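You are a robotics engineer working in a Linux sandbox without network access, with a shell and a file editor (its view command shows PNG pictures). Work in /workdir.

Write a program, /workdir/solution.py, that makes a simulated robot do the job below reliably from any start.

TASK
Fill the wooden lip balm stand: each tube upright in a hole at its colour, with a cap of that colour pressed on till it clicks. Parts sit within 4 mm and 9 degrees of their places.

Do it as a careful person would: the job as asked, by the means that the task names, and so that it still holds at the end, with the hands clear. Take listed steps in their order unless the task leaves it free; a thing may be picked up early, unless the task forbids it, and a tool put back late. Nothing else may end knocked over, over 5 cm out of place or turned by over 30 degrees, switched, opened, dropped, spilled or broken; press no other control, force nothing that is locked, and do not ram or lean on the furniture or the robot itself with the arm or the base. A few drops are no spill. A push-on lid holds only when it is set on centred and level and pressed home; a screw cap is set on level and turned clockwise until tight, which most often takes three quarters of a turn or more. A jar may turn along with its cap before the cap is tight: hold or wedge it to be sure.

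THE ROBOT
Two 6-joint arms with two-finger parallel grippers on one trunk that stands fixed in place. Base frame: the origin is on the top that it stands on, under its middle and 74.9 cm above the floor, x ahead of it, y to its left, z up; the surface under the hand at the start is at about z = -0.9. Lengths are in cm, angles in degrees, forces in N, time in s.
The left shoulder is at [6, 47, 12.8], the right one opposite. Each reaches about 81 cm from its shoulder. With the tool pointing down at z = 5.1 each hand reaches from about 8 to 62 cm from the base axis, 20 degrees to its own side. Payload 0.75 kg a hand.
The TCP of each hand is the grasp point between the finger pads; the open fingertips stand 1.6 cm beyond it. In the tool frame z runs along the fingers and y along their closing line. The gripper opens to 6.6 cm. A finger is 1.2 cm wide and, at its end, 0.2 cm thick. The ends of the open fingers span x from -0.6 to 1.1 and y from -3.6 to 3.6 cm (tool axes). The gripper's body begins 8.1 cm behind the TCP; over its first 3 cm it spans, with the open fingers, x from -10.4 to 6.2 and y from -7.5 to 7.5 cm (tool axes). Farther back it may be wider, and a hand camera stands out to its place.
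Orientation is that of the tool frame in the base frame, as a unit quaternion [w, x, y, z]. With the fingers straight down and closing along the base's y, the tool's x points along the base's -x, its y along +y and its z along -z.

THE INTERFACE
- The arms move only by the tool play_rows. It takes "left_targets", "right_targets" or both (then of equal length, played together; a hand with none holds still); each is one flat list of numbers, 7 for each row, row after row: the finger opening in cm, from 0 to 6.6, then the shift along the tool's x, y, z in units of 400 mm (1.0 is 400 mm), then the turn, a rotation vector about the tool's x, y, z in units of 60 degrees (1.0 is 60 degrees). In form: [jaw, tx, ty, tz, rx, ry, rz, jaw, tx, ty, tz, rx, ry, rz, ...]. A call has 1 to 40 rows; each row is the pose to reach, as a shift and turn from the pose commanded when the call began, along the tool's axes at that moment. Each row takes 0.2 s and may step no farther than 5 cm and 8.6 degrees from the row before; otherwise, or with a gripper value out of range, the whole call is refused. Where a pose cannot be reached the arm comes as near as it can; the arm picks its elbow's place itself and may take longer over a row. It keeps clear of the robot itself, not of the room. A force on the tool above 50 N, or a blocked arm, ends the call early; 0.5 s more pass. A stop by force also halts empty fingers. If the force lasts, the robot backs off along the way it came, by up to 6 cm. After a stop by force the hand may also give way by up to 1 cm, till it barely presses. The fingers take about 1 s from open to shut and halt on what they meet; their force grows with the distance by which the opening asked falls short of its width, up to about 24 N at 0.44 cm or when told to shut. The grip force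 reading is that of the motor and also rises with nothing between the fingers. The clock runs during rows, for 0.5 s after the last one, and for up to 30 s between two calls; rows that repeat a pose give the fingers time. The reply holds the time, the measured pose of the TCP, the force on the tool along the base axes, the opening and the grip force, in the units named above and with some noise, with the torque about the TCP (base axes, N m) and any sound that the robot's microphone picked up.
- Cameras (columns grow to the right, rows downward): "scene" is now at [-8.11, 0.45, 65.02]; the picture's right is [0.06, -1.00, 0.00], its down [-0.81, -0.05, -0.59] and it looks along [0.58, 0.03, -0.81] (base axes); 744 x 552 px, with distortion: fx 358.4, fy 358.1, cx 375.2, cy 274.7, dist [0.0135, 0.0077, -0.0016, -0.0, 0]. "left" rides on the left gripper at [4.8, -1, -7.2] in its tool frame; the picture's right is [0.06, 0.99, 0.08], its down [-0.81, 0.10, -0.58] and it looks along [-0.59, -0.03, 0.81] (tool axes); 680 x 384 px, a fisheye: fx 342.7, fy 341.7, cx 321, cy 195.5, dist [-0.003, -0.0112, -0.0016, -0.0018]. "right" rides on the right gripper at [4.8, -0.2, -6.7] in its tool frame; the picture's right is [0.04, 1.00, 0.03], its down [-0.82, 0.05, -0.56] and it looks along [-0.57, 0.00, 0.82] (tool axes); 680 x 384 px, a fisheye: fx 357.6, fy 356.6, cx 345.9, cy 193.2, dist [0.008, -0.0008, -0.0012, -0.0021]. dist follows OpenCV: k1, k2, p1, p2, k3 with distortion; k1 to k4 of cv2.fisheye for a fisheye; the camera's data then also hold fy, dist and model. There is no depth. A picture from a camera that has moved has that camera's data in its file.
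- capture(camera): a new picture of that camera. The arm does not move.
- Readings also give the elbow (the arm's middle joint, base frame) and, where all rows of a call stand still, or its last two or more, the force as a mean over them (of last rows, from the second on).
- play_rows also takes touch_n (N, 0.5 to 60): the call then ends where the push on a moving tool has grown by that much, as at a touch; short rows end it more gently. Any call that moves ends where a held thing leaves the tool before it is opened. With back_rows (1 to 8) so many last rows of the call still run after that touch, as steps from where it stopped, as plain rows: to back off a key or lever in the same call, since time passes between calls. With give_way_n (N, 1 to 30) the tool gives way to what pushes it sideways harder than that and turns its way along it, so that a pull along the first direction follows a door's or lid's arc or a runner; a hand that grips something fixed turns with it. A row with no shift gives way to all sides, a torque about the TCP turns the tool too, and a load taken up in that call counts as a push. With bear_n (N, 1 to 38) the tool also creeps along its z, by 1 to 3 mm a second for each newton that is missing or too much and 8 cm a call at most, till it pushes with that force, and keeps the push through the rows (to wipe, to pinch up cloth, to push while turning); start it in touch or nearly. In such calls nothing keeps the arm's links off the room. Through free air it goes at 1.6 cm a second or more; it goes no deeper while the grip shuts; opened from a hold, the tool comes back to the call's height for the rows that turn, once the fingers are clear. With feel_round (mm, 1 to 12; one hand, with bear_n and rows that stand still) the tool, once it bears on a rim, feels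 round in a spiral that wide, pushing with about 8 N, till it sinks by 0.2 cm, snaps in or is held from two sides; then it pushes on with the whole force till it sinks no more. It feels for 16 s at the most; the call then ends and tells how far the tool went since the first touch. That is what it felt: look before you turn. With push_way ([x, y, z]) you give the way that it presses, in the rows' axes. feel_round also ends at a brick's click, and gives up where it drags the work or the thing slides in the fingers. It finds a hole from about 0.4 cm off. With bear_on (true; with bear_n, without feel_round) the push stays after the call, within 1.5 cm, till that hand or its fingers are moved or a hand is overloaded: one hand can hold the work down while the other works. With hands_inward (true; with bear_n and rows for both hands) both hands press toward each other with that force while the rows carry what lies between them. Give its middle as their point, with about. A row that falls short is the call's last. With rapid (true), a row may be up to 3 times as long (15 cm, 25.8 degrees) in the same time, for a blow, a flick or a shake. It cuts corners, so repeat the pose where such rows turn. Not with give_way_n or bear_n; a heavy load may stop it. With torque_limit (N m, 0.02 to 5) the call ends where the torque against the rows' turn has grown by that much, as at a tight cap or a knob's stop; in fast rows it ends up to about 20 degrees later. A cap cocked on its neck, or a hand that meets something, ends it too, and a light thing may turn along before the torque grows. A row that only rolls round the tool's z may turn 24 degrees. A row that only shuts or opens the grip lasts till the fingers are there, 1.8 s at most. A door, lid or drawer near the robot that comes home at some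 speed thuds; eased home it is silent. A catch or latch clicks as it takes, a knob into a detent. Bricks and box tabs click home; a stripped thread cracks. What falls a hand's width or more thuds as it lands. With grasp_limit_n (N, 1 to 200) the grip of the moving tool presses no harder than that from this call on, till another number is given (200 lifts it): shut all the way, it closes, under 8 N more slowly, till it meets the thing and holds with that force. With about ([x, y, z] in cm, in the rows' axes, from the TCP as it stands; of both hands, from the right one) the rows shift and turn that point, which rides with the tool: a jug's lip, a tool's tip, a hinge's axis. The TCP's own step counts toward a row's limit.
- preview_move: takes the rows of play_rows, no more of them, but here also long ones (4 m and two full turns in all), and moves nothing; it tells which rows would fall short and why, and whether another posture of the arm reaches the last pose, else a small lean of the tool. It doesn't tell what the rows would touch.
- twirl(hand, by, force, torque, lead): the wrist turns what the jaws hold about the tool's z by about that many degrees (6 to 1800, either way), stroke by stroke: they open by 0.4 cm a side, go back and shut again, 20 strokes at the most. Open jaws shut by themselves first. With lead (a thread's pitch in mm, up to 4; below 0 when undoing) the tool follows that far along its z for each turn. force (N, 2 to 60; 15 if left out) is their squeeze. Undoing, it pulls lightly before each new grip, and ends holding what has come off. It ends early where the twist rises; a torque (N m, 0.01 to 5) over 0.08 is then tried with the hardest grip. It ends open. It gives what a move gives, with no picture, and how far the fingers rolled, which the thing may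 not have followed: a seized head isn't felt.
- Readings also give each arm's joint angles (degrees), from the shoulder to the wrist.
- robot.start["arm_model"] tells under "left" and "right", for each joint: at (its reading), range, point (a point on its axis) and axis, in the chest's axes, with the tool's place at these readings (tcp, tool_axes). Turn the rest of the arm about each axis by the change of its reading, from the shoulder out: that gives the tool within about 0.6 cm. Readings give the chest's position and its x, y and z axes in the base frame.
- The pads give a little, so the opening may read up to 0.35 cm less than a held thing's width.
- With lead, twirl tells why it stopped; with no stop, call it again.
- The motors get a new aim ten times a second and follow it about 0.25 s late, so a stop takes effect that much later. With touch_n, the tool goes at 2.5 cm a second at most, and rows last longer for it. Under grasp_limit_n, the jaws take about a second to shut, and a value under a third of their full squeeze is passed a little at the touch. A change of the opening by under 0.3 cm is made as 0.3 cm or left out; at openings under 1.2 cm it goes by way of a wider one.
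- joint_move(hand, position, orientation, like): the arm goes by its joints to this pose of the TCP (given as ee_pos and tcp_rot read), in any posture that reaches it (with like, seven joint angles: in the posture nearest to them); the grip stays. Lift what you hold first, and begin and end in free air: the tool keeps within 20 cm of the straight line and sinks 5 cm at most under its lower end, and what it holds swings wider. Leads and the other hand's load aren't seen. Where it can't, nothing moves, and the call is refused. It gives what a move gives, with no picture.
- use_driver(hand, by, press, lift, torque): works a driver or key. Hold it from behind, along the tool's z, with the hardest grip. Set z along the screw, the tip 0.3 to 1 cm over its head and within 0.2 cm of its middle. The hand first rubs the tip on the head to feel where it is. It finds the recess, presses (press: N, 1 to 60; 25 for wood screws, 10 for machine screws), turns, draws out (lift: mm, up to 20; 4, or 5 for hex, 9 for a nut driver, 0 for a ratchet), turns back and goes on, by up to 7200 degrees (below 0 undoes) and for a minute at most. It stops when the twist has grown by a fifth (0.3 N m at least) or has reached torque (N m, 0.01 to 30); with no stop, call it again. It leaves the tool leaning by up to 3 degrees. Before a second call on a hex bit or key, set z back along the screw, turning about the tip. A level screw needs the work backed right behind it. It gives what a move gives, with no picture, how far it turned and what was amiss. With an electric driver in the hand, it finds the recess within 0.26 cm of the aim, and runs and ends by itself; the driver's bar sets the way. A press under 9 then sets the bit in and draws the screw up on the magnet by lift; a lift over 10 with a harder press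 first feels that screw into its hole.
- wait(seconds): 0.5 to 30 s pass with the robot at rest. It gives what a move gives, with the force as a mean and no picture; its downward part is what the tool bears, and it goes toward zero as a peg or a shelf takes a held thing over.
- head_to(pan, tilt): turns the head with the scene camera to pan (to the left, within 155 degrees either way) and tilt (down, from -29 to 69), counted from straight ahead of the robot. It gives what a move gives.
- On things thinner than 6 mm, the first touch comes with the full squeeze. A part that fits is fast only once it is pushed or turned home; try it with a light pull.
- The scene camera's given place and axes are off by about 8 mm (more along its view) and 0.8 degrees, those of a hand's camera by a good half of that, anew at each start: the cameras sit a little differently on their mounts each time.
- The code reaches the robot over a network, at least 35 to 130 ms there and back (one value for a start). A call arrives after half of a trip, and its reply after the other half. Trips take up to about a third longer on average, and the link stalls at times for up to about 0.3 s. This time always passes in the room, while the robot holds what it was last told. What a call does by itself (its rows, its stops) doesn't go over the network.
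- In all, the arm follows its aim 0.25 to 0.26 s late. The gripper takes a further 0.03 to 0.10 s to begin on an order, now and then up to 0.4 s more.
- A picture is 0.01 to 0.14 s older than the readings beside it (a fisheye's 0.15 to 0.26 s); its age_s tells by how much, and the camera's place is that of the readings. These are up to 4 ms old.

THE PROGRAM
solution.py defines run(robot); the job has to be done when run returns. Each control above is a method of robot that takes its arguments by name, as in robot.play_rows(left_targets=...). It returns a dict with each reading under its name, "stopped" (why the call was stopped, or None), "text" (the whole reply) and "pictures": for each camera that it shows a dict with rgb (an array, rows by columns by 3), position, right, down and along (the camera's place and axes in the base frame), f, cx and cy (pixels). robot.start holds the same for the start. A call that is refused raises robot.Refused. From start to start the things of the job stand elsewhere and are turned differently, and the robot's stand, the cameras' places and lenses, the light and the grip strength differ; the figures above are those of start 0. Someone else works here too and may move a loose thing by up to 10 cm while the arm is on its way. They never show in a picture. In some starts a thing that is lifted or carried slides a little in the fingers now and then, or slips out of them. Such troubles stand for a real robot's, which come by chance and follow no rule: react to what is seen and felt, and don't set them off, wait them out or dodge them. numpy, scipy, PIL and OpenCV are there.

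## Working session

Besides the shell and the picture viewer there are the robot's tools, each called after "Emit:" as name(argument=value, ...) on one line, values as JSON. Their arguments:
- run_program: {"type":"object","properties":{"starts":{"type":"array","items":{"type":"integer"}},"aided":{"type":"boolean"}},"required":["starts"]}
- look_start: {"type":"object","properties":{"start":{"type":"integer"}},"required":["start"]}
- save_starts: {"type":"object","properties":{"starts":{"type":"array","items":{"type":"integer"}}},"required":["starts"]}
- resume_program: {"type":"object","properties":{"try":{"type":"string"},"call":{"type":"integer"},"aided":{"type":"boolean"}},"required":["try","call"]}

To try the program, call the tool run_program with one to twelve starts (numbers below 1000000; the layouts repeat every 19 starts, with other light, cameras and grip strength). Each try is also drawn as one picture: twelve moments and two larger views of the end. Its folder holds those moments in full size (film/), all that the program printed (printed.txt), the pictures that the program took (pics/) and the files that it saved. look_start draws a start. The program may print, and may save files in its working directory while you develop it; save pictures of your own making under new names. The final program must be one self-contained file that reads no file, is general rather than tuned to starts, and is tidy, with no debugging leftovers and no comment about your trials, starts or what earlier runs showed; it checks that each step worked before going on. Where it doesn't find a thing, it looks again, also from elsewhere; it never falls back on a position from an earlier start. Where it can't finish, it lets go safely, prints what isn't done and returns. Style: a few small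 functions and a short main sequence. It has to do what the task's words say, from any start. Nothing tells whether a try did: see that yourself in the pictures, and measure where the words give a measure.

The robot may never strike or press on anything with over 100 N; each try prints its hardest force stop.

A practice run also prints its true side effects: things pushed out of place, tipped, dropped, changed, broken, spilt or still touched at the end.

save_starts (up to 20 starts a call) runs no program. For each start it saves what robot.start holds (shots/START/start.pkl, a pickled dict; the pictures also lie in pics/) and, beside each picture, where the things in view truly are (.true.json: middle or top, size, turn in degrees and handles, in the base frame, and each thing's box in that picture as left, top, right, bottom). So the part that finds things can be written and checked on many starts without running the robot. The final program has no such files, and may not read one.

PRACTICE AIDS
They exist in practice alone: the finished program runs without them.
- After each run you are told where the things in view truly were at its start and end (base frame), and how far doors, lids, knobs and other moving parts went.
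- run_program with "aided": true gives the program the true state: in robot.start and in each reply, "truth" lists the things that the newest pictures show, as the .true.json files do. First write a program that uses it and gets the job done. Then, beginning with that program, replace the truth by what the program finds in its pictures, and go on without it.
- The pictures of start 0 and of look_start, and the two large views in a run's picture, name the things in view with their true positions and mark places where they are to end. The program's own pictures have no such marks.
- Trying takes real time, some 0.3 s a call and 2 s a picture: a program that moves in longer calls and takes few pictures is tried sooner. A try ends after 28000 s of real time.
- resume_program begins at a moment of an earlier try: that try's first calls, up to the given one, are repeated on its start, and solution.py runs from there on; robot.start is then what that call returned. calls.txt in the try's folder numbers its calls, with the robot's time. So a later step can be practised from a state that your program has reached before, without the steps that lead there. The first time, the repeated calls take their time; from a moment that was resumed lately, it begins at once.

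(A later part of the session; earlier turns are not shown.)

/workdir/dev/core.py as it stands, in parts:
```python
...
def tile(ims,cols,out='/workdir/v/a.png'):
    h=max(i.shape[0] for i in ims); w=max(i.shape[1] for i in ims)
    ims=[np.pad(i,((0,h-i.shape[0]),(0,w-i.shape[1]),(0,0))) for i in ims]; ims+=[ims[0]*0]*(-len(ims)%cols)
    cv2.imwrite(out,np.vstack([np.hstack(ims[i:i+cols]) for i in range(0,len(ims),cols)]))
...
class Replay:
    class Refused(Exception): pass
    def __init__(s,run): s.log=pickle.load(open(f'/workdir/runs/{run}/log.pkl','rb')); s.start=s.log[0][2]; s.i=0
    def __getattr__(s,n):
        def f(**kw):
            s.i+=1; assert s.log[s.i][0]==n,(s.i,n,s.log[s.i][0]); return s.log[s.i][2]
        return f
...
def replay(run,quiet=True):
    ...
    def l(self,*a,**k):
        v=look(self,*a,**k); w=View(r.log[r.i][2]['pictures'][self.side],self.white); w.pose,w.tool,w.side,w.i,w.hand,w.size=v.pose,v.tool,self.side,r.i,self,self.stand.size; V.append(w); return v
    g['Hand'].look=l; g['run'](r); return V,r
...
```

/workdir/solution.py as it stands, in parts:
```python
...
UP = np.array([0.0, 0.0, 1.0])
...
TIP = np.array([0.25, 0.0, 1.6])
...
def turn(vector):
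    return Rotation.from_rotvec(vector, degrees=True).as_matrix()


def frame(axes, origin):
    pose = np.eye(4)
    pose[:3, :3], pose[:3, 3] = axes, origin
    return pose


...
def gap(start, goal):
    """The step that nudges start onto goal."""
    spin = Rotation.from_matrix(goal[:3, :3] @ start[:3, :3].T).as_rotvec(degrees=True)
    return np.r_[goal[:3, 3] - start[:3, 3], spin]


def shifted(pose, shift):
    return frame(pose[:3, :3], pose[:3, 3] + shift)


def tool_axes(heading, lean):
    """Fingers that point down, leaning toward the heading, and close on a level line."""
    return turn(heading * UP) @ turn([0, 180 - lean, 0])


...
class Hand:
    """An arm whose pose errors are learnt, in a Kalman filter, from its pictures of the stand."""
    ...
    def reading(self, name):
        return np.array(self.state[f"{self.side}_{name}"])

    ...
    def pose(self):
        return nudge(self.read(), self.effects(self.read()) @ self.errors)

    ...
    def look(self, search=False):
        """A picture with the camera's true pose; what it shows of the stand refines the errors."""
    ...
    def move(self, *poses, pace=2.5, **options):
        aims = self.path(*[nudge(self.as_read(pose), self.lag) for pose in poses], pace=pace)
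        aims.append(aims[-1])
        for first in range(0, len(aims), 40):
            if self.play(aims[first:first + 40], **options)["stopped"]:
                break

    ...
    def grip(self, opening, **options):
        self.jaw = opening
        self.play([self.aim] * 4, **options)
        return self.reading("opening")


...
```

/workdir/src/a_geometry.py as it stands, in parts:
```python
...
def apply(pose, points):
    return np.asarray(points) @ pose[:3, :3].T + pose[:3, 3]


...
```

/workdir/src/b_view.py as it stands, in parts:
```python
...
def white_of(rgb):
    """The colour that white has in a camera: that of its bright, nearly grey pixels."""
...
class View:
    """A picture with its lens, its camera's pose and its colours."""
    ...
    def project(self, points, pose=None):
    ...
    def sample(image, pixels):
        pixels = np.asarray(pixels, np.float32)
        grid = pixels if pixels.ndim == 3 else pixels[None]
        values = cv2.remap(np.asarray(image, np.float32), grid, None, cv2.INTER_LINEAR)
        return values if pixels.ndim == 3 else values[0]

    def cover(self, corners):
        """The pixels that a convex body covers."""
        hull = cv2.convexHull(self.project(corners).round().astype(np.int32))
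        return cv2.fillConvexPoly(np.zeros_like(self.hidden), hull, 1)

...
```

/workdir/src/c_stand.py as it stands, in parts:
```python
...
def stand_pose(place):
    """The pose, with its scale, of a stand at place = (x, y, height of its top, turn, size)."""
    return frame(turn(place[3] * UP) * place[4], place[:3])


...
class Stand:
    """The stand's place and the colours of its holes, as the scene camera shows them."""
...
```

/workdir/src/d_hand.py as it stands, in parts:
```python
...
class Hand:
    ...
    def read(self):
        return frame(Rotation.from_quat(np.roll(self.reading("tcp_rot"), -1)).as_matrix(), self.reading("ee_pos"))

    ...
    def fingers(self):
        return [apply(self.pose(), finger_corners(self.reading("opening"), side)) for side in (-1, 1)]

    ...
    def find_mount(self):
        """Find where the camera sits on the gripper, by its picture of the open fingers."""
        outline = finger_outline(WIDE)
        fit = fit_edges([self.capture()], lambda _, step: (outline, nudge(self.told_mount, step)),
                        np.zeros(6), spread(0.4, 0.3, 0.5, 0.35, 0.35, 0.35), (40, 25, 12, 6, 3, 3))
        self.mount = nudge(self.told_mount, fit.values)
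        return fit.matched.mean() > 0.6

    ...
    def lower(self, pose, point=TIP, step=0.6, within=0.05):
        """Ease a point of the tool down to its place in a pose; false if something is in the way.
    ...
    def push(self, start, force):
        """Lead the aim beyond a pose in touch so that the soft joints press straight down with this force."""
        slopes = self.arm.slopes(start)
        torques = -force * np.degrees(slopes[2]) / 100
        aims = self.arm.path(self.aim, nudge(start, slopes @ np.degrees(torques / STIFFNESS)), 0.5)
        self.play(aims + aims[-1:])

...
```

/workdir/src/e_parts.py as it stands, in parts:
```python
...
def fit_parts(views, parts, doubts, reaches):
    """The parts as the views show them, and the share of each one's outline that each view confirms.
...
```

```bash
cd /workdir && cat > dev/t6.py <<'E'
exec(open('/workdir/dev/core.py').read())
ims=[]
for s in range(8):
    S=pickle.load(open(f'/workdir/shots/{s}/start.pkl','rb')); p=S['pictures']['scene']; v=View(p,white_of(p['rgb']))
    st=Stand(v); P=stand_pose(st.place)
    wood=v.sample(v.tones,v.project(apply(P,[[3.8,0,0],[-2.3,0,0],[4,4.6,0]]))).mean(0)
    T=json.load(open(f'/workdir/shots/{s}/pics/000_scene.true.json'))['things']
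    out=[]
    for t in T:
        x0,y0,x1,y1=t['box']; m=v.masks['mango part'][y0:y1,x0:x1]>0
        if m.sum()>25: out.append(np.percentile(v.tones[y0:y1,x0:x1][m][:,0],[25,75]))
    print(s,'wood',wood,'mango red',*out)
    im=v.rgb.astype(np.uint8)[...,::-1].copy(); o=im*0+60
    for n,c in dict(rose=(150,100,255),violet=(255,0,120),lime=(0,255,0),mango=(0,90,120)).items(): o[v.masks[n+' part']>0]=c
    o[(v.masks['mango part']>0)&(v.tones[...,0]>.33)]=(0,200,255)
    if s in (0,1,3,4,6): ims+=[cv2.resize(a[220:390,170:650],None,fx=1.6,fy=1.6,interpolation=cv2.INTER_NEAREST) for a in (im,o)]
tile(ims,2)
E
python3 dev/t6.py
```

```text
Traceback (most recent call last):
  File "/workdir/dev/t6.py", line 5, in <module>
    st=Stand(v); P=stand_pose(st.place)
  File "/workdir/src/c_stand.py", line 56, in __init__
    rough = search_stand(view, STAND_HEIGHT + 0.3)
  File "/workdir/src/c_stand.py", line 28, in search_stand
    labels = view.masks["rose"] | view.masks["violet"] | view.masks["lime"]
             ~~~~~~~~~~~~~~~~~~~^~~~~~~~~~~~~~~~~~~~~~
TypeError: ufunc 'bitwise_or' not supported for the input types, and the inputs could not be safely coerced to any supported types according to the casting rule ''safe''
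```

View /workdir/v/a.png

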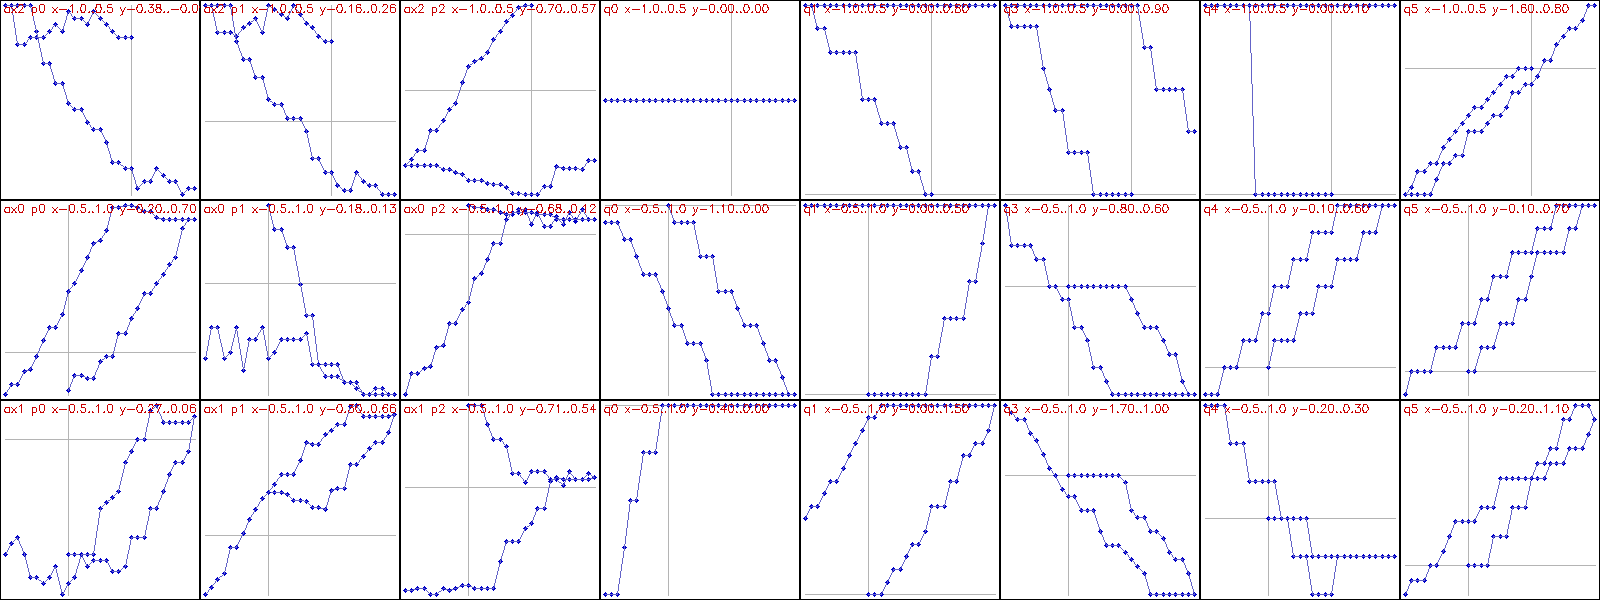

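```bash
cd /workdir && sed -i 's/view.masks\["rose"\] | view.masks\["violet"\] | view.masks\["lime"\]/view.masks["rose"] + view.masks["violet"] + view.masks["lime"]/' src/c_stand.py && python3 dev/t6.py
```

```text
0 wood [ 0.18 -0.29  3.57] mango red [0.23 0.37] [0.25 0.43] [0.27 0.46] [0.31 0.46]
1 wood [ 0.19 -0.28  3.61] mango red [0.22 0.3 ] [0.26 0.42] [0.37 0.55] [0.33 0.52]
2 wood [ 0.16 -0.34  3.53] mango red [0.22 0.39] [0.22 0.4 ] [0.32 0.48] [0.29 0.48]
3 wood [ 0.2  -0.37  3.62] mango red [0.25 0.44] [0.22 0.42] [0.28 0.45] [0.23 0.44]
4 wood [ 0.21 -0.3   3.71] mango red [0.25 0.47] [0.25 0.46] [0.29 0.44] [0.33 0.47]
5 wood [ 0.19 -0.42  3.57] mango red [0.21 0.39] [0.24 0.41] [0.31 0.47] [0.3  0.48]
6 wood [ 0.23 -0.39  3.58] mango red [0.25 0.41] [0.29 0.49] [0.35 0.54] [0.35 0.53]
7 wood [ 0.19 -0.38  3.6 ] mango red [0.22 0.41] [0.24 0.42] [0.28 0.51] [0.34 0.54]
```

View /workdir/v/a.png

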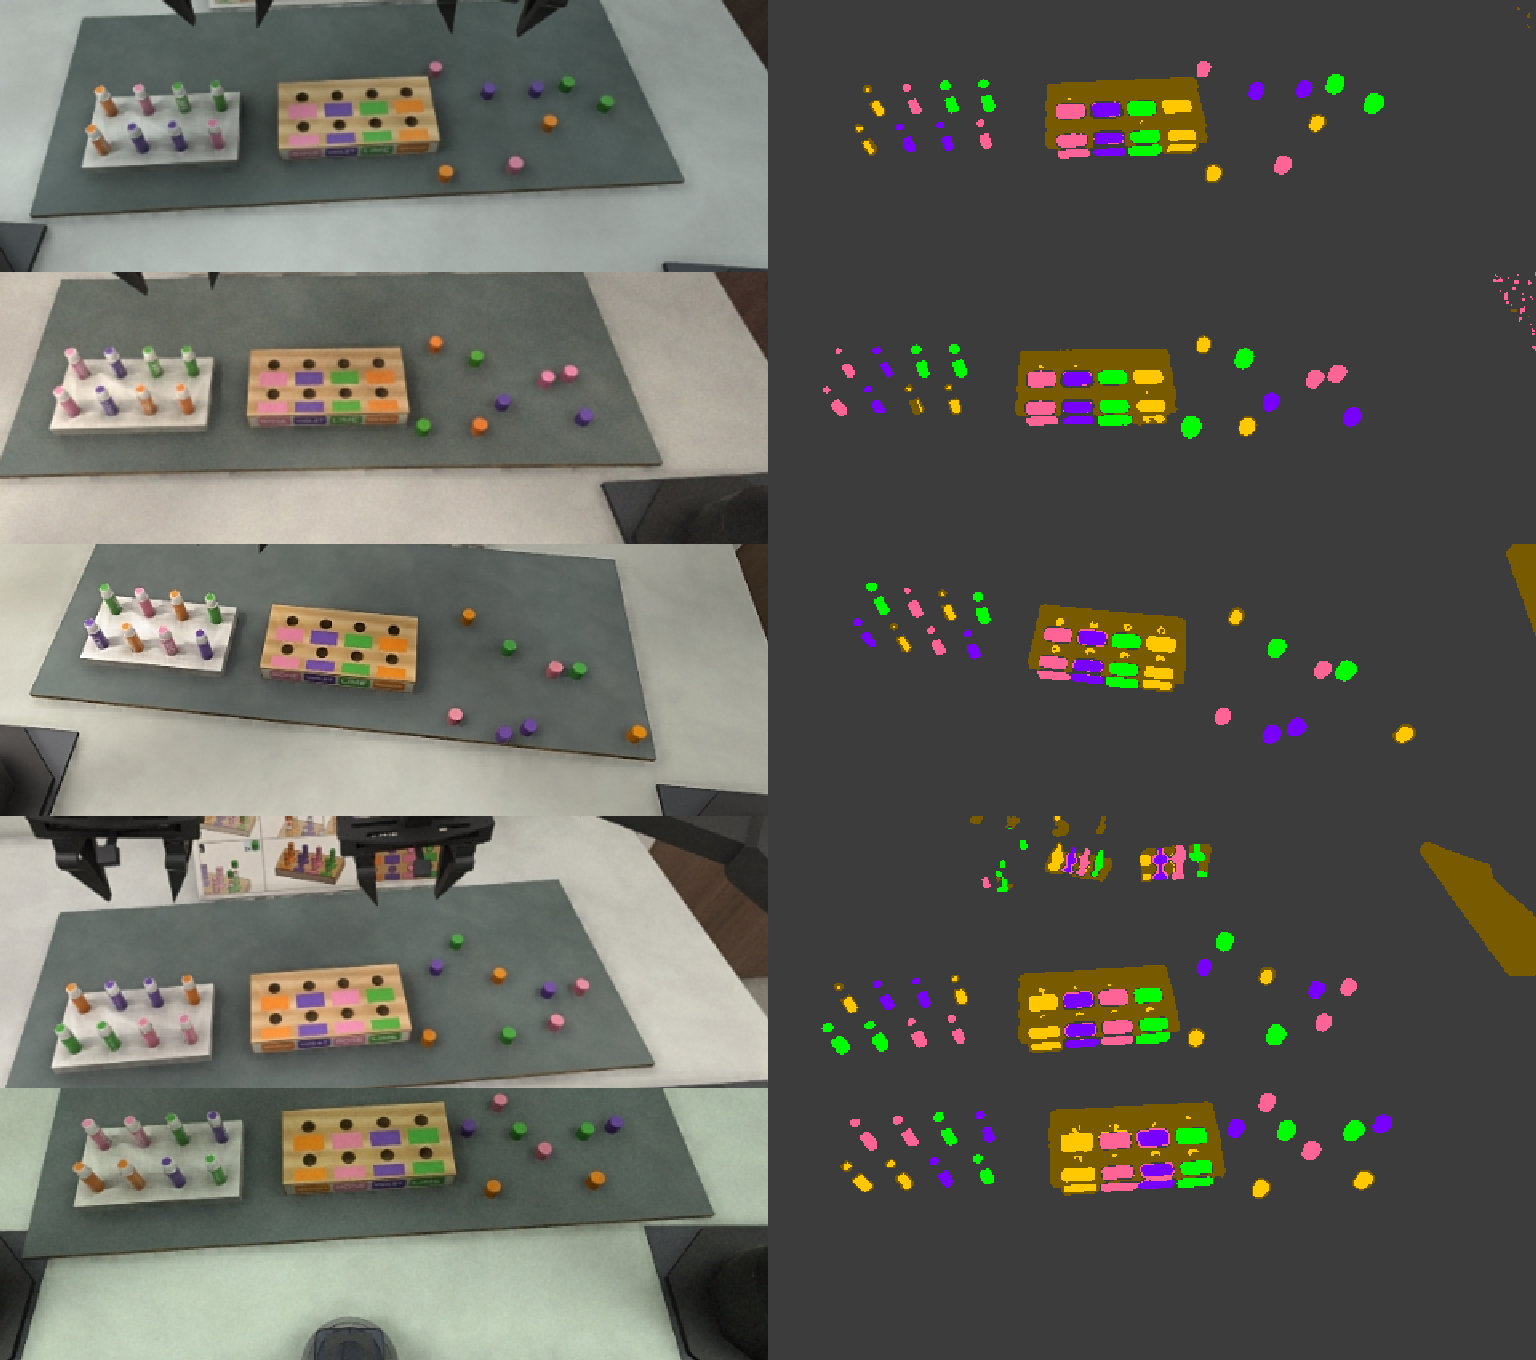

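```bash
cd /workdir && cat > dev/rec.py <<'E'
import pickle as _pk
class Rec:
    """dev: records every call"""
    def __init__(s,r): s._r=r; s.start=r.start; s.Refused=r.Refused; s.log=[('start',{},s._c(r.start))]
    def _c(s,o):
        d={k:v for k,v in o.items() if k!='pictures'}; d['pictures']={c:dict(p,rgb=cv2.imencode('.png',p['rgb'])[1]) for c,p in o.get('pictures',{}).items()}; return d
    def __getattr__(s,n):
        def f(**kw):
            o=getattr(s._r,n)(**kw); s.log.append((n,kw,s._c(o))); return o
        return f
    def save(s): _pk.dump(s.log,open('log.pkl','wb'))
np.set_printoptions(precision=2,suppress=True,linewidth=200)
def say(h,t):
    extra=[l for l in h.state['text'].split('\n') if not l.startswith(('time','left','right','chest','head'))]
    print(len(h.robot.log)-1,t,'tip',apply(h.pose(),TIP),'aim-read',gap(h.read(),h.aim),'F',h.reading('contact_force'),'jaw',h.reading('opening'),h.state['stopped'] or '',*extra)
E
python3 - <<'E'
s=open('/workdir/dev/core.py').read()
s=s.replace("s.start=s.log[0][2]; s.i=0","s.start=s.dec(s.log[0][2]); s.i=0\n    def dec(s,o): return dict(o,pictures={c:dict(p,rgb=p['rgb'] if p['rgb'].ndim==3 else cv2.imdecode(p['rgb'],1)) for c,p in o['pictures'].items()})").replace("return s.log[s.i][2]","return s.dec(s.log[s.i][2])").replace("View(r.log[r.i][2]['pictures']","View(r.dec(r.log[r.i][2])['pictures']").replace("w.pose,w.tool,w.side","w.pose,w.tool,w.side").replace("v.pose,v.tool,self.side","v.pose,self.pose(),self.side")
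open('/workdir/dev/core.py','w').write(s)
E
cat > dev/e7.py <<'E'
GRIP_DEPTH={"tube":2.1,"cap":0.55}; PADS=TIP-0.6*UP
def at(point,heading,lean,off=TIP):
    R=tool_axes(heading,lean); return frame(R,point-R@off)
def calib(h):
    c=h.stand.place[:3]; first=True
    for d,hd,ln in (([-8,5,17],0,0),([-6,6,9],-45,20),([1,10,9],-85,25),([-2,22,13],-80,15)):
        h.move(at(c+np.array(d)*[1,h.sign,1],hd*h.sign,ln,np.zeros(3)))
        if first: print(h.find_mount())
        v=h.look(first); first=False; print(v.stand_edges,round(h.errors[15],3),end=' ')
    print(h.errors)
def grasp(part,heading,lean):
    R=part.pose[:3,:3]@tool_axes(heading,lean); return frame(R,apply(part.pose,-GRIP_DEPTH[part.kind]*UP)-R@PADS)
def hide(view,hand):
    for f in hand.fingers(): view.hidden+=view.cover(f)
    return view
def pick(h,part,hd,ln):
    h.jaw=AJAR; views=[]; d=GRIP_DEPTH[part.kind]
    h.move(shifted(h.pose(),UP*max(0,13-h.pose()[2,3])),shifted(grasp(part,hd,ln),10*UP))
    for rise in (6,2):
        h.move(shifted(grasp(part,hd,ln),(rise+d)*UP)); views.insert(0,hide(h.look(),h))
        (seen,),(m,)=fit_parts(views,[part._replace(kind='neck' if part.kind=='tube' else 'cap')],[(.3,1)],(16,9,5,3)); part=part._replace(pose=seen.pose); print('seen',part.pose[:3,3],m)
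    print(h.lower(grasp(part,hd,ln),step=1,within=.08)); say(h,'down'); h.grip(0); say(h,'grip')
    rel=np.linalg.inv(h.pose())@part.pose; print('rel',rel[:3,3]); rel[1,3]=0
    h.move(shifted(h.pose(),2*UP),pace=.5); say(h,'up'); h.move(shifted(h.pose(),9*UP))
    return part._replace(pose=rel)
def watch(w,point):
    hd=-45*w.sign; w.jaw=WIDE; p=np.r_[point[:2],w.stand.place[2]+9.5]-12*turn(hd*UP)[:,0]; w.move(at(p,hd,45,np.zeros(3)))
def seat(h,w,held,target,hd,ln):
    L=LENGTH[held.kind]*held.size; first=True
    def goal(rise):
        axes=tool_axes(hd,ln); axes=turn(np.degrees(np.cross(axes@held.pose[:3,2],UP)))@axes
        return frame(axes,target.pose[:3,3]+rise*UP-axes@apply(held.pose,-L*UP))
    def sight():
        nonlocal held,target,first
        views=[h.look(),w.look()]; views=[hide(v,h) for v in views]
        (a,b),m=fit_parts(views,[held._replace(pose=h.pose()@held.pose),target],[(.25,4),(.15,1) if target.kind=='neck' else (.05,.1)],(14,8,5,3) if first else (6,4,3)); first=False
        held,target=a._replace(pose=np.linalg.inv(h.pose())@a.pose),b
        print('  sight: mouth-target',apply(a.pose,-L*UP)-b.pose[:3,3],'held',apply(held.pose,-L*UP),'tilt',np.degrees(a.pose[:2,2]),'target',b.pose[:3,3],np.degrees(b.pose[:2,2]),m)
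    h.move(shifted(goal(1.2),3*UP),goal(1.2)); sight()
    for k in range(4):
        h.lower(goal(.35),apply(held.pose,-L*UP),.4,.04); say(h,'hover'); sight()
        h.lower(goal(.15),apply(held.pose,-L*UP),.1,.03)
        ok=h.lower(goal(-.6),apply(held.pose,-L*UP),.15); say(h,'enter %s'%ok); old=held,target; sight(); held,target=old
        if ok: break
        h.move(goal(1),pace=.5)
    ok=h.lower(goal(-2.0),apply(held.pose,-L*UP),.3,.2); say(h,'bottom %s'%ok)
    if held.kind=='cap':
        sight(); held,target=old; start=h.read()
        for F in range(4,37,4):
            h.push(start,F); say(h,'push %d'%F)
            if 'click' in h.state['text']: break
        sight(); h.push(h.read(),0); say(h,'eased')
    h.grip(AJAR); say(h,'open'); h.move(shifted(h.pose(),5*UP),pace=1); h.look(); w.look()
def run(robot):
    robot=Rec(robot)
    try:
        p=robot.start['pictures']['scene']; st=Stand(View(p,white_of(p['rgb']))); st.place=np.array([33.58,-.1,3.216,7.126,1])
        L,R=Hand(robot,'left',st),Hand(robot,'right',st)
        L.move(at(np.array([25,28,20]),0,0)); calib(R); calib(L)
        for T,hole,hd,ln in (([28.1,17.1,6.68],0,-70,20),([27.5,21.8,6.68],2,-70,20),([32.1,32.1,6.68],7,-60,35)):
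            watch(R,st.hole(hole)); held=pick(L,Part('tube',st.colours[hole],frame(np.eye(3),T),st.size),hd,ln)
            seat(L,R,held,Part('hole','',frame(np.eye(3),st.hole(hole)),st.size),hd,ln)
        for T,hole,hd,ln in (([27.8,-20.5,1.83],0,65,30),([39.2,-18.3,1.83],2,65,25),([34.4,-25.7,1.83],7,60,20)):
            watch(L,st.hole(hole)); held=pick(R,Part('cap',st.colours[hole],frame(np.eye(3),T),st.size),hd,ln)
            seat(R,L,held,Part('neck',st.colours[hole],frame(np.eye(3),st.hole(hole)+4.25*UP),st.size),hd,ln)
    finally: robot.save()
E
cat src/*.py dev/rec.py dev/e7.py > solution.py; python3 -c "import ast;ast.parse(open('/workdir/solution.py').read())"
```

```text
(no output)
```

Emit:
run_program(starts=[0], aided=true)

```text
start 0: the program ran to its end; ended at 325 s after 338 calls; force stops 0; side effects: none; picture: runs/008_start0/film.png
truly, at the start (base frame, cm): rose balm tube middle [28.1, 17.1, 3.5], turned 14.0 degrees; rose balm tube middle [32.7, 27.3, 3.5], turned 150.0 degrees; violet balm tube middle [27.5, 21.8, 3.5], turned 28.0 degrees; violet balm tube middle [26.9, 26.6, 3.5], turned 140.0 degrees; lime balm tube middle [33.8, 17.8, 3.5], turned 111.0 degrees; lime balm tube middle [33.2, 22.5, 3.5], turned -63.0 degrees; mango balm tube middle [26.3, 31.4, 3.5], turned -19.0 degrees; mango balm tube middle [32.1, 32.1, 3.5], turned 175.0 degrees; balm cap middle [42.5, -11.2, 0.9], turned 94.0 degrees; balm cap middle [27.8, -20.5, 0.9], turned -136.0 degrees; balm cap middle [39.8, -24.9, 0.9], turned 77.0 degrees; balm cap middle [39.2, -18.3, 0.9], turned -162.0 degrees; balm cap middle [37.9, -33.8, 0.9], turned 51.0 degrees; balm cap middle [41.0, -29.2, 0.9], turned 141.0 degrees; balm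 cap middle [34.4, -25.7, 0.9], turned -36.0 degrees; balm cap middle [26.0, -11.7, 0.9], turned -66.0 degrees
truly, at the end (base frame, cm): rose balm tube middle [30.5, 6.5, 4.3], turned 15.0 degrees; violet balm tube middle [31.0, 1.9, 4.3], turned 28.0 degrees; violet balm tube middle [26.9, 26.6, 3.5], turned 140.0 degrees; mango balm tube middle [26.4, 31.4, 3.5], turned -19.0 degrees; mango balm tube middle [36.7, -6.7, 4.3], turned 174.0 degrees; balm cap middle [42.5, -11.2, 0.9], turned 94.0 degrees; balm cap middle [30.5, 6.5, 7.1], turned -131.0 degrees; balm cap middle [39.8, -24.9, 0.9], turned 77.0 degrees; balm cap middle [31.0, 1.9, 7.1], turned -162.0 degrees; balm cap middle [37.9, -33.8, 0.9], turned 51.0 degrees; balm cap middle [41.0, -29.2, 0.9], turned 141.0 degrees; balm cap middle [36.7, -6.7, 7.1], turned -44.0 degrees; balm cap middle [26.0, -11.7, 0.9], turned -66.0 degrees; lip balm stand middle [33.3, -0.2, 1.6], turned -83.0 degrees; lip balm work board middle [38.8, 0.4, 0.4], turned -83.0 degrees; lip balm leaflet middle [65.8, 3.7, 12.4], turned -83.0 degrees

292 up tip [ 34.67 -25.42   2.6 ] aim-read [0. 0. 0. 0. 0. 0.] F [ 0.4 -0.8 -1.2] jaw 1.61 
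  sight: mouth-target [ 0.04 -0.14  0.94] held [0.74 0.   2.11] tilt [-0.09  0.91] target [36.82 -6.65  7.5 ] [-0.25 -0.68] [array([0.58, 0.22]), array([0.79, 0.82])]
300 hover tip [37.   -6.38  8.32] aim-read [-0.04 -0.06  0.03 -0.04 -0.02 -0.12] F [-0.2  0.4  0.9] jaw 1.61 
  sight: mouth-target [-0.04  0.07 -0.07] held [ 0.63 -0.    2.16] tilt [0.21 0.81] target [36.79 -6.69  7.61] [-0.22 -0.65] [array([0.56, 0.56]), array([0.51, 0.62])]
314 enter True tip [36.86 -6.53  7.58] aim-read [-0.05 -0.1  -0.    0.06 -0.25 -0.02] F [0.5 0.9 0. ] jaw 1.61 
  sight: mouth-target [-0.   -0.02 -0.73] held [0.66 0.01 2.15] tilt [0.68 1.04] target [36.78 -6.69  7.62] [-0.1 -0.7] [array([0.56, 0.6 ]), array([0.41, 0.51])]
320 bottom False tip [36.96 -6.4   6.93] aim-read [-0.17 -0.24 -0.61 -0.51  0.16 -0.04] F [0.8 0.4 5.2] jaw 1.61 
  sight: mouth-target [-0.01 -0.   -1.34] held [ 0.64 -0.01  2.13] tilt [0.47 0.13] target [36.86 -6.58  7.63] [-0.21 -0.35] [array([0.54, 0.58]), array([0.45, 0.37])]
323 push 4 tip [36.97 -6.37  6.92] aim-read [-0.21 -0.25 -0.63 -0.44  0.03  0.18] F [-1.9 -2.3  3.1] jaw 1.61 
324 push 8 tip [36.98 -6.36  6.89] aim-read [-0.37 -0.46 -1.24 -1.38  0.73  0.19] F [-1.1 -0.9 10.9] jaw 1.61 
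325 push 12 tip [36.96 -6.39  6.79] aim-read [-0.51 -0.64 -1.77 -1.88  1.15  0.1 ] F [ 0.4 -0.2 14.4] jaw 1.61  heard: snap
326 push 16 tip [36.96 -6.4   6.79] aim-read [-0.67 -0.83 -2.41 -2.67  1.81  0.11] F [-0.4 -0.3 17.7] jaw 1.61 
327 push 20 tip [36.99 -6.38  6.78] aim-read [-0.84 -1.06 -3.03 -3.47  2.46  0.23] F [-1.1 -1.2 22.1] jaw 1.61 
328 push 24 tip [36.97 -6.38  6.77] aim-read [-0.98 -1.25 -3.66 -4.29  2.96  0.23] F [-0.6 -1.6 25. ] jaw 1.61 
329 push 28 tip [36.98 -6.37  6.77] aim-read [-1.15 -1.46 -4.29 -5.02  3.52  0.23] F [-1.3 -1.6 26. ] jaw 1.61 
330 push 32 tip [36.99 -6.38  6.76] aim-read [-1.31 -1.66 -4.92 -5.75  4.08  0.24] F [-1.5 -2.3 30.1] jaw 1.61 
331 push 36 tip [36.87 -6.54  5.72] aim-read [-1.38 -1.73 -4.52 -5.49  3.89  0.19] F [ 0.3  0.3 28.2] jaw 1.58 
  sight: mouth-target [ 0.03 -0.07 -2.45] held [ 0.67 -0.08  2.11] tilt [1.38 2.02] target [36.83 -6.72  7.58] [-0.01 -0.75] [array([0.28, 0.42]), array([0.38, 0.2 ])]
334 eased tip [36.97 -6.48  5.96] aim-read [-0.07 -0.06 -0.21 -0.14 -0.24  0.11] F [-2.3 -1.5 -1.1] jaw 1.56 
335 open tip [37.07 -6.34  6.12] aim-read [-0.16 -0.2  -0.37 -0.39 -0.12  0.31] F [-1.4 -0.3 -1.3] jaw 3.16
```

```bash
cd /workdir; cat runs/008_start0/printed.txt | sed 's/array//g; s/  */ /g' | cut -c1-190 | grep -v "^[0-9]* \(up\|grip\|open\)" | head -105
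```

```text
True
335 1.0 351 0.994 365 1.0 359 1.001 [ 0.17 -0.21 -0.13 0.02 -0.09 -0.04 -0.29 -0.2 0.13 1.53 0.03 0.22 -0.06 -0.05 0. 1. ]
True
293 1.0 325 0.998 354 1.003 354 1.003 [-0.3 0.24 -0.16 0.09 -0.24 0.52 1.03 -0.22 0.1 -2.28 -0.33 -0.69 -0.4 -0.18 -0.01 1. ]
seen [28.07 17.07 6.69] [0.59]
seen [28.08 17.01 6.64] [0.72 0.56]
True
33 down tip [28.16 16.8 3.79] aim-read [ 0.35 -0.05 0.24 -0.19 -0.36 0.52] F [-0.4 0.9 0.7] jaw 3.2 
rel [-0.62 0. -1.18]
 sight: mouth-target [-0. 0.4 0.99] held [ 1.58 -0.02 4.67] tilt [ 0.34 -0.47] target [30.44 6.49 3.17] [0. 0.] [([0.53, 0.44]), ([0.47, 1. ])]
45 hover tip [30.5 6.32 6.7 ] aim-read [ 0.17 0.11 0.15 -0.25 -0.11 0.5 ] F [ 0. -0.1 1.2] jaw 1.42 
 sight: mouth-target [0.02 0.07 0.18] held [1.59 0.02 4.66] tilt [ 0. -0.13] target [30.44 6.5 3.16] [0. 0.] [([0.51, 0.44]), ([0.43, 0.6 ])]
60 enter True tip [30.47 6.24 5.74] aim-read [ 0.1 0.04 0.16 -0.55 -0.02 0.49] F [-0.6 0.4 0.9] jaw 1.42 
 sight: mouth-target [-0.05 -0.03 -0.79] held [1.52 0.02 4.7 ] tilt [ 0.13 -0.08] target [30.46 6.51 3.17] [0. 0.] [([0.42, 0.29]), ([0.1, 0. ])]
67 bottom True tip [30.47 6.21 4.5 ] aim-read [ 0.11 0.13 0.09 -0.09 -0.1 0.45] F [-0.5 -0.2 0.5] jaw 1.42 
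seen [27.51 21.82 6.46] [0.46]
seen [27.56 21.76 6.43] [0.61 0.45]
True
82 down tip [27.62 21.54 3.75] aim-read [-0.18 -0.03 -0.05 -0.18 0.07 -0.24] F [ 0.6 -0.7 1.3] jaw 3.22 
rel [-0.41 -0.07 -1.03]
 sight: mouth-target [0.39 0.4 1.14] held [ 1.87 -0.07 4.6 ] tilt [ 1.49 -0.84] target [31.02 1.91 3.17] [0. 0.] [([0.62, 0.41]), ([0.6, 1. ])]
95 hover tip [31.27 1.43 6.67] aim-read [ 0.18 0.02 0.14 -0.08 -0.54 0.1 ] F [ 0.4 -0.6 0.2] jaw 1.42 
 sight: mouth-target [-0.06 -0.06 0.17] held [ 1.86 -0.07 4.56] tilt [2.33 0.26] target [31.03 1.92 3.14] [0. 0.] [([0.65, 0.41]), ([0.5 , 0.43])]
112 enter True tip [31.34 1.48 5.65] aim-read [ 0.15 -0.09 0.15 -0.4 -0.16 0.35] F [0. 0.7 0. ] jaw 1.42 
 sight: mouth-target [ 0.05 0.03 -0.84] held [ 1.87 -0.09 4.58] tilt [ 2.04 -0.41] target [31.02 1.91 3.14] [0. 0.] [([0.52, 0.28]), ([0.17, 0. ])]
119 bottom True tip [31.3 1.45 4.5 ] aim-read [ 0.19 0.02 -0.06 -0.03 -0.03 0.25] F [-0.6 -0.1 1.9] jaw 1.42 
seen [32.17 32.06 6.53] [0.41]
seen [32.24 31.97 6.5 ] [0.85 0.41]
True
134 down tip [32.49 31.66 3.93] aim-read [-0.01 0.19 -0.09 0.31 0.43 0.49] F [0.1 0.5 1.8] jaw 3.22 
rel [-0.94 -0.1 -0.76]
 sight: mouth-target [0.14 0.51 0.78] held [ 2.84 -0.04 4.04] tilt [ 3.24 -3.16] target [36.78 -6.65 3.17] [0. 0.] [([0.58, 0.41]), ([0.57, 0.97])]
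145 hover tip [37.06 -7.37 6.91] aim-read [ 0.08 -0.02 0.25 -0.13 -0.44 -0.52] F [ 0.9 -1.2 0.3] jaw 1.39 
 sight: mouth-target [-0.16 -0.17 0.27] held [ 2.81 -0.02 4.07] tilt [2.04 0.85] target [36.81 -6.63 3.15] [-0. 0.] [([0.58, 0.43]), ([0.57, 0.5 ])]
157 enter True tip [37.18 -7.26 6.09] aim-read [ 0.18 0.03 0.14 -0.1 -0.04 0.29] F [ 0.8 -0.6 0.8] jaw 1.39 
 sight: mouth-target [ 0.01 -0.05 -0.52] held [ 2.84 -0.05 4.05] tilt [0.77 0.91] target [36.78 -6.61 3.11] [-0. 0.] [([0.44, 0.29]), ([0.33, 0.07])]
164 bottom True tip [37.18 -7.26 4.67] aim-read [ 0.16 0.02 0.04 -0.37 0.03 0.02] F [-0.4 -0.1 0.6] jaw 1.39 
seen [ 27.87 -20.39 1.83] [0.7]
seen [ 27.88 -20.34 1.79] [1. 0.7]
True
179 down tip [ 27.97 -20.04 0.63] aim-read [ 0.13 0.04 0.11 0.25 -0.18 -0.65] F [ 0.2 -0.8 1.5] jaw 3.2 
rel [-0. -0.07 0.45]
 sight: mouth-target [0.1 0.01 0.81] held [ 0.87 -0.02 2.14] tilt [ 0.06 -0.72] target [30.41 6.44 7.49] [-0.26 0.14] [([0.58, 0.48]), ([0.59, 0.82])]
186 hover tip [30.55 6.69 8.59] aim-read [-0.01 0.01 0.05 -0.26 0.02 0.29] F [0.5 1. 0.5] jaw 1.59 
 sight: mouth-target [0.08 0.02 0.27] held [0.83 0.02 2.14] tilt [-0.26 -1.48] target [30.41 6.44 7.58] [-0.28 0.52] [([0.62, 0.48]), ([0.75, 0.85])]
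199 enter True tip [30.56 6.64 7.62] aim-read [-0.08 0.04 0.07 -0.13 0.22 0.27] F [-0.4 0.2 0.9] jaw 1.59 
 sight: mouth-target [ 0.01 0.02 -0.75] held [0.83 0.02 2.13] tilt [-0.33 -1.25] target [30.39 6.43 7.6 ] [-0.5 0.54] [([0.56, 0.48]), ([0.51, 0.54])]
205 bottom False tip [30.62 6.84 7. ] aim-read [-0.13 -0.22 -0.56 -1.1 0.45 0.04] F [-0.5 -0.8 6.1] jaw 1.59 
 sight: mouth-target [ 0.01 0.11 -1.43] held [0.86 0.01 2.15] tilt [-0.46 -2.01] target [30.48 6.55 7.66] [-0.06 0.32] [([0.5, 0.5]), ([0.38, 0.41])]
208 push 4 tip [30.61 6.89 7.02] aim-read [-0.11 -0.26 -0.84 -0.94 0.57 0.09] F [ 0. -1. 6.9] jaw 1.59 
209 push 8 tip [30.61 6.84 6.88] aim-read [-0.23 -0.46 -1.54 -2.08 0.79 0.12] F [-0.9 -2.3 12.8] jaw 1.59 heard: snap
210 push 12 tip [30.64 6.87 6.87] aim-read [-0.36 -0.74 -2.36 -3.12 1.32 0.13] F [ 0. -1.9 15.5] jaw 1.59 
211 push 16 tip [30.66 6.88 6.87] aim-read [-0.49 -1. -3.2 -4.26 1.8 0.11] F [-0.7 -1.2 18.7] jaw 1.59 
212 push 20 tip [30.67 6.89 6.86] aim-read [-0.62 -1.26 -4.03 -5.29 2.25 0.14] F [-1.1 -2. 23.1] jaw 1.59 
213 push 24 tip [30.67 6.9 6.86] aim-read [-0.73 -1.51 -4.87 -6.28 2.55 0.01] F [-1.6 -3.1 24.6] jaw 1.59 
214 push 28 tip [30.67 6.9 6.85] aim-read [-0.84 -1.76 -5.7 -7.27 2.99 0.01] F [-0.9 -2.1 29. ] jaw 1.59 
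215 push 32 tip [30.67 6.92 6.84] aim-read [-0.96 -2.04 -6.53 -8.11 3.38 0.17] F [-2.2 -4.2 32.8] jaw 1.59 
216 push 36 tip [30.6 6.75 5.19] aim-read [-1.02 -2.15 -5.72 -7.51 3.16 0.09] F [ 0.4 -0.8 28.1] jaw 1.59 
 sight: mouth-target [ 0.05 -0.13 -2.83] held [ 0.85 -0.05 1.93] tilt [1.94 0.04] target [30.48 6.52 7.64] [-0.27 0.51] [([0.14, 0.18]), ([0.34, 0.17])]
219 eased tip [30.69 6.79 5.43] aim-read [-0.04 -0.04 -0.04 -0.2 -0.06 0.39] F [ 0.8 -0.2 -1.1] jaw 1.54 
seen [ 39.36 -18.15 1.84] [0.8]
seen [ 39.33 -18.18 1.84] [1. 0.82]
True
233 down tip [ 39.45 -17.99 0.71] aim-read [-0.01 -0.04 -0. 0.09 0.05 -0.33] F [ 0.9 -0.4 0.4] jaw 3.25 
rel [-0.07 0. 0.44]
 sight: mouth-target [ 0.03 -0.02 1.2 ] held [ 0.65 -0.01 2.14] tilt [-0.24 0.82] target [31.02 1.91 7.46] [-0.3 -0.07] [([0.52, 0.54]), ([0.62, 0.82])]
245 hover tip [30.96 2.05 8.18] aim-read [ 0.1 0.08 0.38 0.58 -0.52 0.24] F [0.3 0.1 0.2] jaw 1.59 
 sight: mouth-target [-0.08 -0.02 -0.06] held [ 0.65 -0.01 2.14] tilt [0.36 1.66] target [31. 1.91 7.59] [-0.65 0.19] [([0.54, 0.54]), ([0.56, 0.65])]
256 enter True tip [31.04 2.09 7.71] aim-read [-0.01 -0.11 0.05 0.11 -0.22 0.08] F [0.4 0.3 1.5] jaw 1.59 
 sight: mouth-target [-0.02 0.01 -0.56] held [0.67 0. 2.13] tilt [0.53 1.5 ] target [30.97 1.94 7.61] [-0.75 0.08] [([0.56, 0.54]), ([0.45, 0.61])]
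263 bottom False tip [31.09 2.17 6.89] aim-read [-0.13 -0.32 -0.71 -0.8 0.29 0.02] F [-0.4 -0.5 6.5] jaw 1.59 
 sight: mouth-target [-0. 0.03 -1.37] held [0.68 0.01 2.14] tilt [0.05 0.68] target [31.04 1.99 7.59] [-0.5 0.18] [([0.4, 0.5]), ([0.3 , 0.39])]
266 push 4 tip [31.12 2.23 6.88] aim-read [-0.13 -0.3 -0.72 -0.84 0.33 0.14] F [-1.4 -2.9 5.4] jaw 1.59 
267 push 8 tip [31.16 2.26 6.86] aim-read [-0.29 -0.57 -1.44 -1.79 0.9 -0. ] F [ 0. -1.3 11.7] jaw 1.59 
268 push 12 tip [31.13 2.25 6.83] aim-read [-0.38 -0.79 -2.14 -2.62 1.23 0.14] F [ 0.4 -1.4 17.9] jaw 1.59 
269 push 16 tip [31.19 2.22 6.84] aim-read [-0.56 -1. -2.89 -3.57 1.8 -0. ] F [ 0.4 -1.1 18.2] jaw 1.59 
270 push 20 tip [31.18 2.18 6.71] aim-read [-0.67 -1.2 -3.49 -4.41 2.13 0.14] F [-0.6 -1.2 22.2] jaw 1.59 heard: snap
271 push 24 tip [31.18 2.15 6.69] aim-read [-0.79 -1.42 -4.22 -5.14 2.55 0.15] F [-0.4 -2.1 24.8] jaw 1.59 
272 push 28 tip [31.18 2.16 6.68] aim-read [-0.91 -1.67 -4.94 -6. 3.16 0.17] F [-1.9 -3.2 28.4] jaw 1.59 
273 push 32 tip [31.18 2.18 6.68] aim-read [-1.03 -1.92 -5.67 -6.93 3.43 0.3 ] F [-1.1 -3.2 32.8] jaw 1.59 
274 push 36 tip [31.19 2.19 6.68] aim-read [-1.16 -2.17 -6.41 -7.82 3.89 0.3 ] F [-1.7 -4. 37.2] jaw 1.59 
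 sight: mouth-target [-0.01 0. -1.47] held [0.68 0.02 2.1 ] tilt [0.77 0.52] target [31.11 2.04 7.55] [-0.44 0.33] [([0.54, 0.5 ]), ([0.38, 0.38])]
277 eased tip [31.22 2.23 6.78] aim-read [-0.03 -0.03 -0.07 0.15 -0.07 0.16] F [-2.1 -2.2 -0.4] jaw 1.59 
seen [ 34.53 -25.67 1.83] [0.92]
seen [ 34.52 -25.66 1.78] [1. 0.94]
True
290 down tip [ 34.6 -25.53 0.59] aim-read [-0.09 0.04 -0. 0.02 0.33 0.11] F [ 0.3 -0.4 0.7] jaw 3.2 
rel [ 0.04 -0.04 0.39]
 sight: mouth-target [ 0.04 -0.14 0.94] held [0.74 0. 2.11] tilt [-0.09 0.91] target [36.82 -6.65 7.5 ] [-0.25 -0.68] [([0.58, 0.22]), ([0.79, 0.82])]
300 hover tip [37. -6.38 8.32] aim-read [-0.04 -0.06 0.03 -0.04 -0.02 -0.12] F [-0.2 0.4 0.9] jaw 1.61 
 sight: mouth-target [-0.04 0.07 -0.07] held [ 0.63 -0. 2.16] tilt [0.21 0.81] target [36.79 -6.69 7.61] [-0.22 -0.65] [([0.56, 0.56]), ([0.51, 0.62])]
314 enter True tip [36.86 -6.53 7.58] aim-read [-0.05 -0.1 -0. 0.06 -0.25 -0.02] F [0.5 0.9 0. ] jaw 1.61 
 sight: mouth-target [-0. -0.02 -0.73] held [0.66 0.01 2.15] tilt [0.68 1.04] target [36.78 -6.69 7.62] [-0.1 -0.7] [([0.56, 0.6 ]), ([0.41, 0.51])]
320 bottom False tip [36.96 -6.4 6.93] aim-read [-0.17 -0.24 -0.61 -0.51 0.16 -0.04] F [0.8 0.4 5.2] jaw 1.61 
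 sight: mouth-target [-0.01 -0. -1.34] held [ 0.64 -0.01 2.13] tilt [0.47 0.13] target [36.86 -6.58 7.63] [-0.21 -0.35] [([0.54, 0.58]), ([0.45, 0.37])]
323 push 4 tip [36.97 -6.37 6.92] aim-read [-0.21 -0.25 -0.63 -0.44 0.03 0.18] F [-1.9 -2.3 3.1] jaw 1.61 
324 push 8 tip [36.98 -6.36 6.89] aim-read [-0.37 -0.46 -1.24 -1.38 0.73 0.19] F [-1.1 -0.9 10.9] jaw 1.61 
325 push 12 tip [36.96 -6.39 6.79] aim-read [-0.51 -0.64 -1.77 -1.88 1.15 0.1 ] F [ 0.4 -0.2 14.4] jaw 1.61 heard: snap
326 push 16 tip [36.96 -6.4 6.79] aim-read [-0.67 -0.83 -2.41 -2.67 1.81 0.11] F [-0.4 -0.3 17.7] jaw 1.61 
327 push 20 tip [36.99 -6.38 6.78] aim-read [-0.84 -1.06 -3.03 -3.47 2.46 0.23] F [-1.1 -1.2 22.1] jaw 1.61 
328 push 24 tip [36.97 -6.38 6.77] aim-read [-0.98 -1.25 -3.66 -4.29 2.96 0.23] F [-0.6 -1.6 25. ] jaw 1.61 
329 push 28 tip [36.98 -6.37 6.77] aim-read [-1.15 -1.46 -4.29 -5.02 3.52 0.23] F [-1.3 -1.6 26. ] jaw 1.61 
330 push 32 tip [36.99 -6.38 6.76] aim-read [-1.31 -1.66 -4.92 -5.75 4.08 0.24] F [-1.5 -2.3 30.1] jaw 1.61 
331 push 36 tip [36.87 -6.54 5.72] aim-read [-1.38 -1.73 -4.52 -5.49 3.89 0.19] F [ 0.3 0.3 28.2] jaw 1.58 
 sight: mouth-target [ 0.03 -0.07 -2.45] held [ 0.67 -0.08 2.11] tilt [1.38 2.02] target [36.83 -6.72 7.58] [-0.01 -0.75] [([0.28, 0.42]), ([0.38, 0.2 ])]
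```

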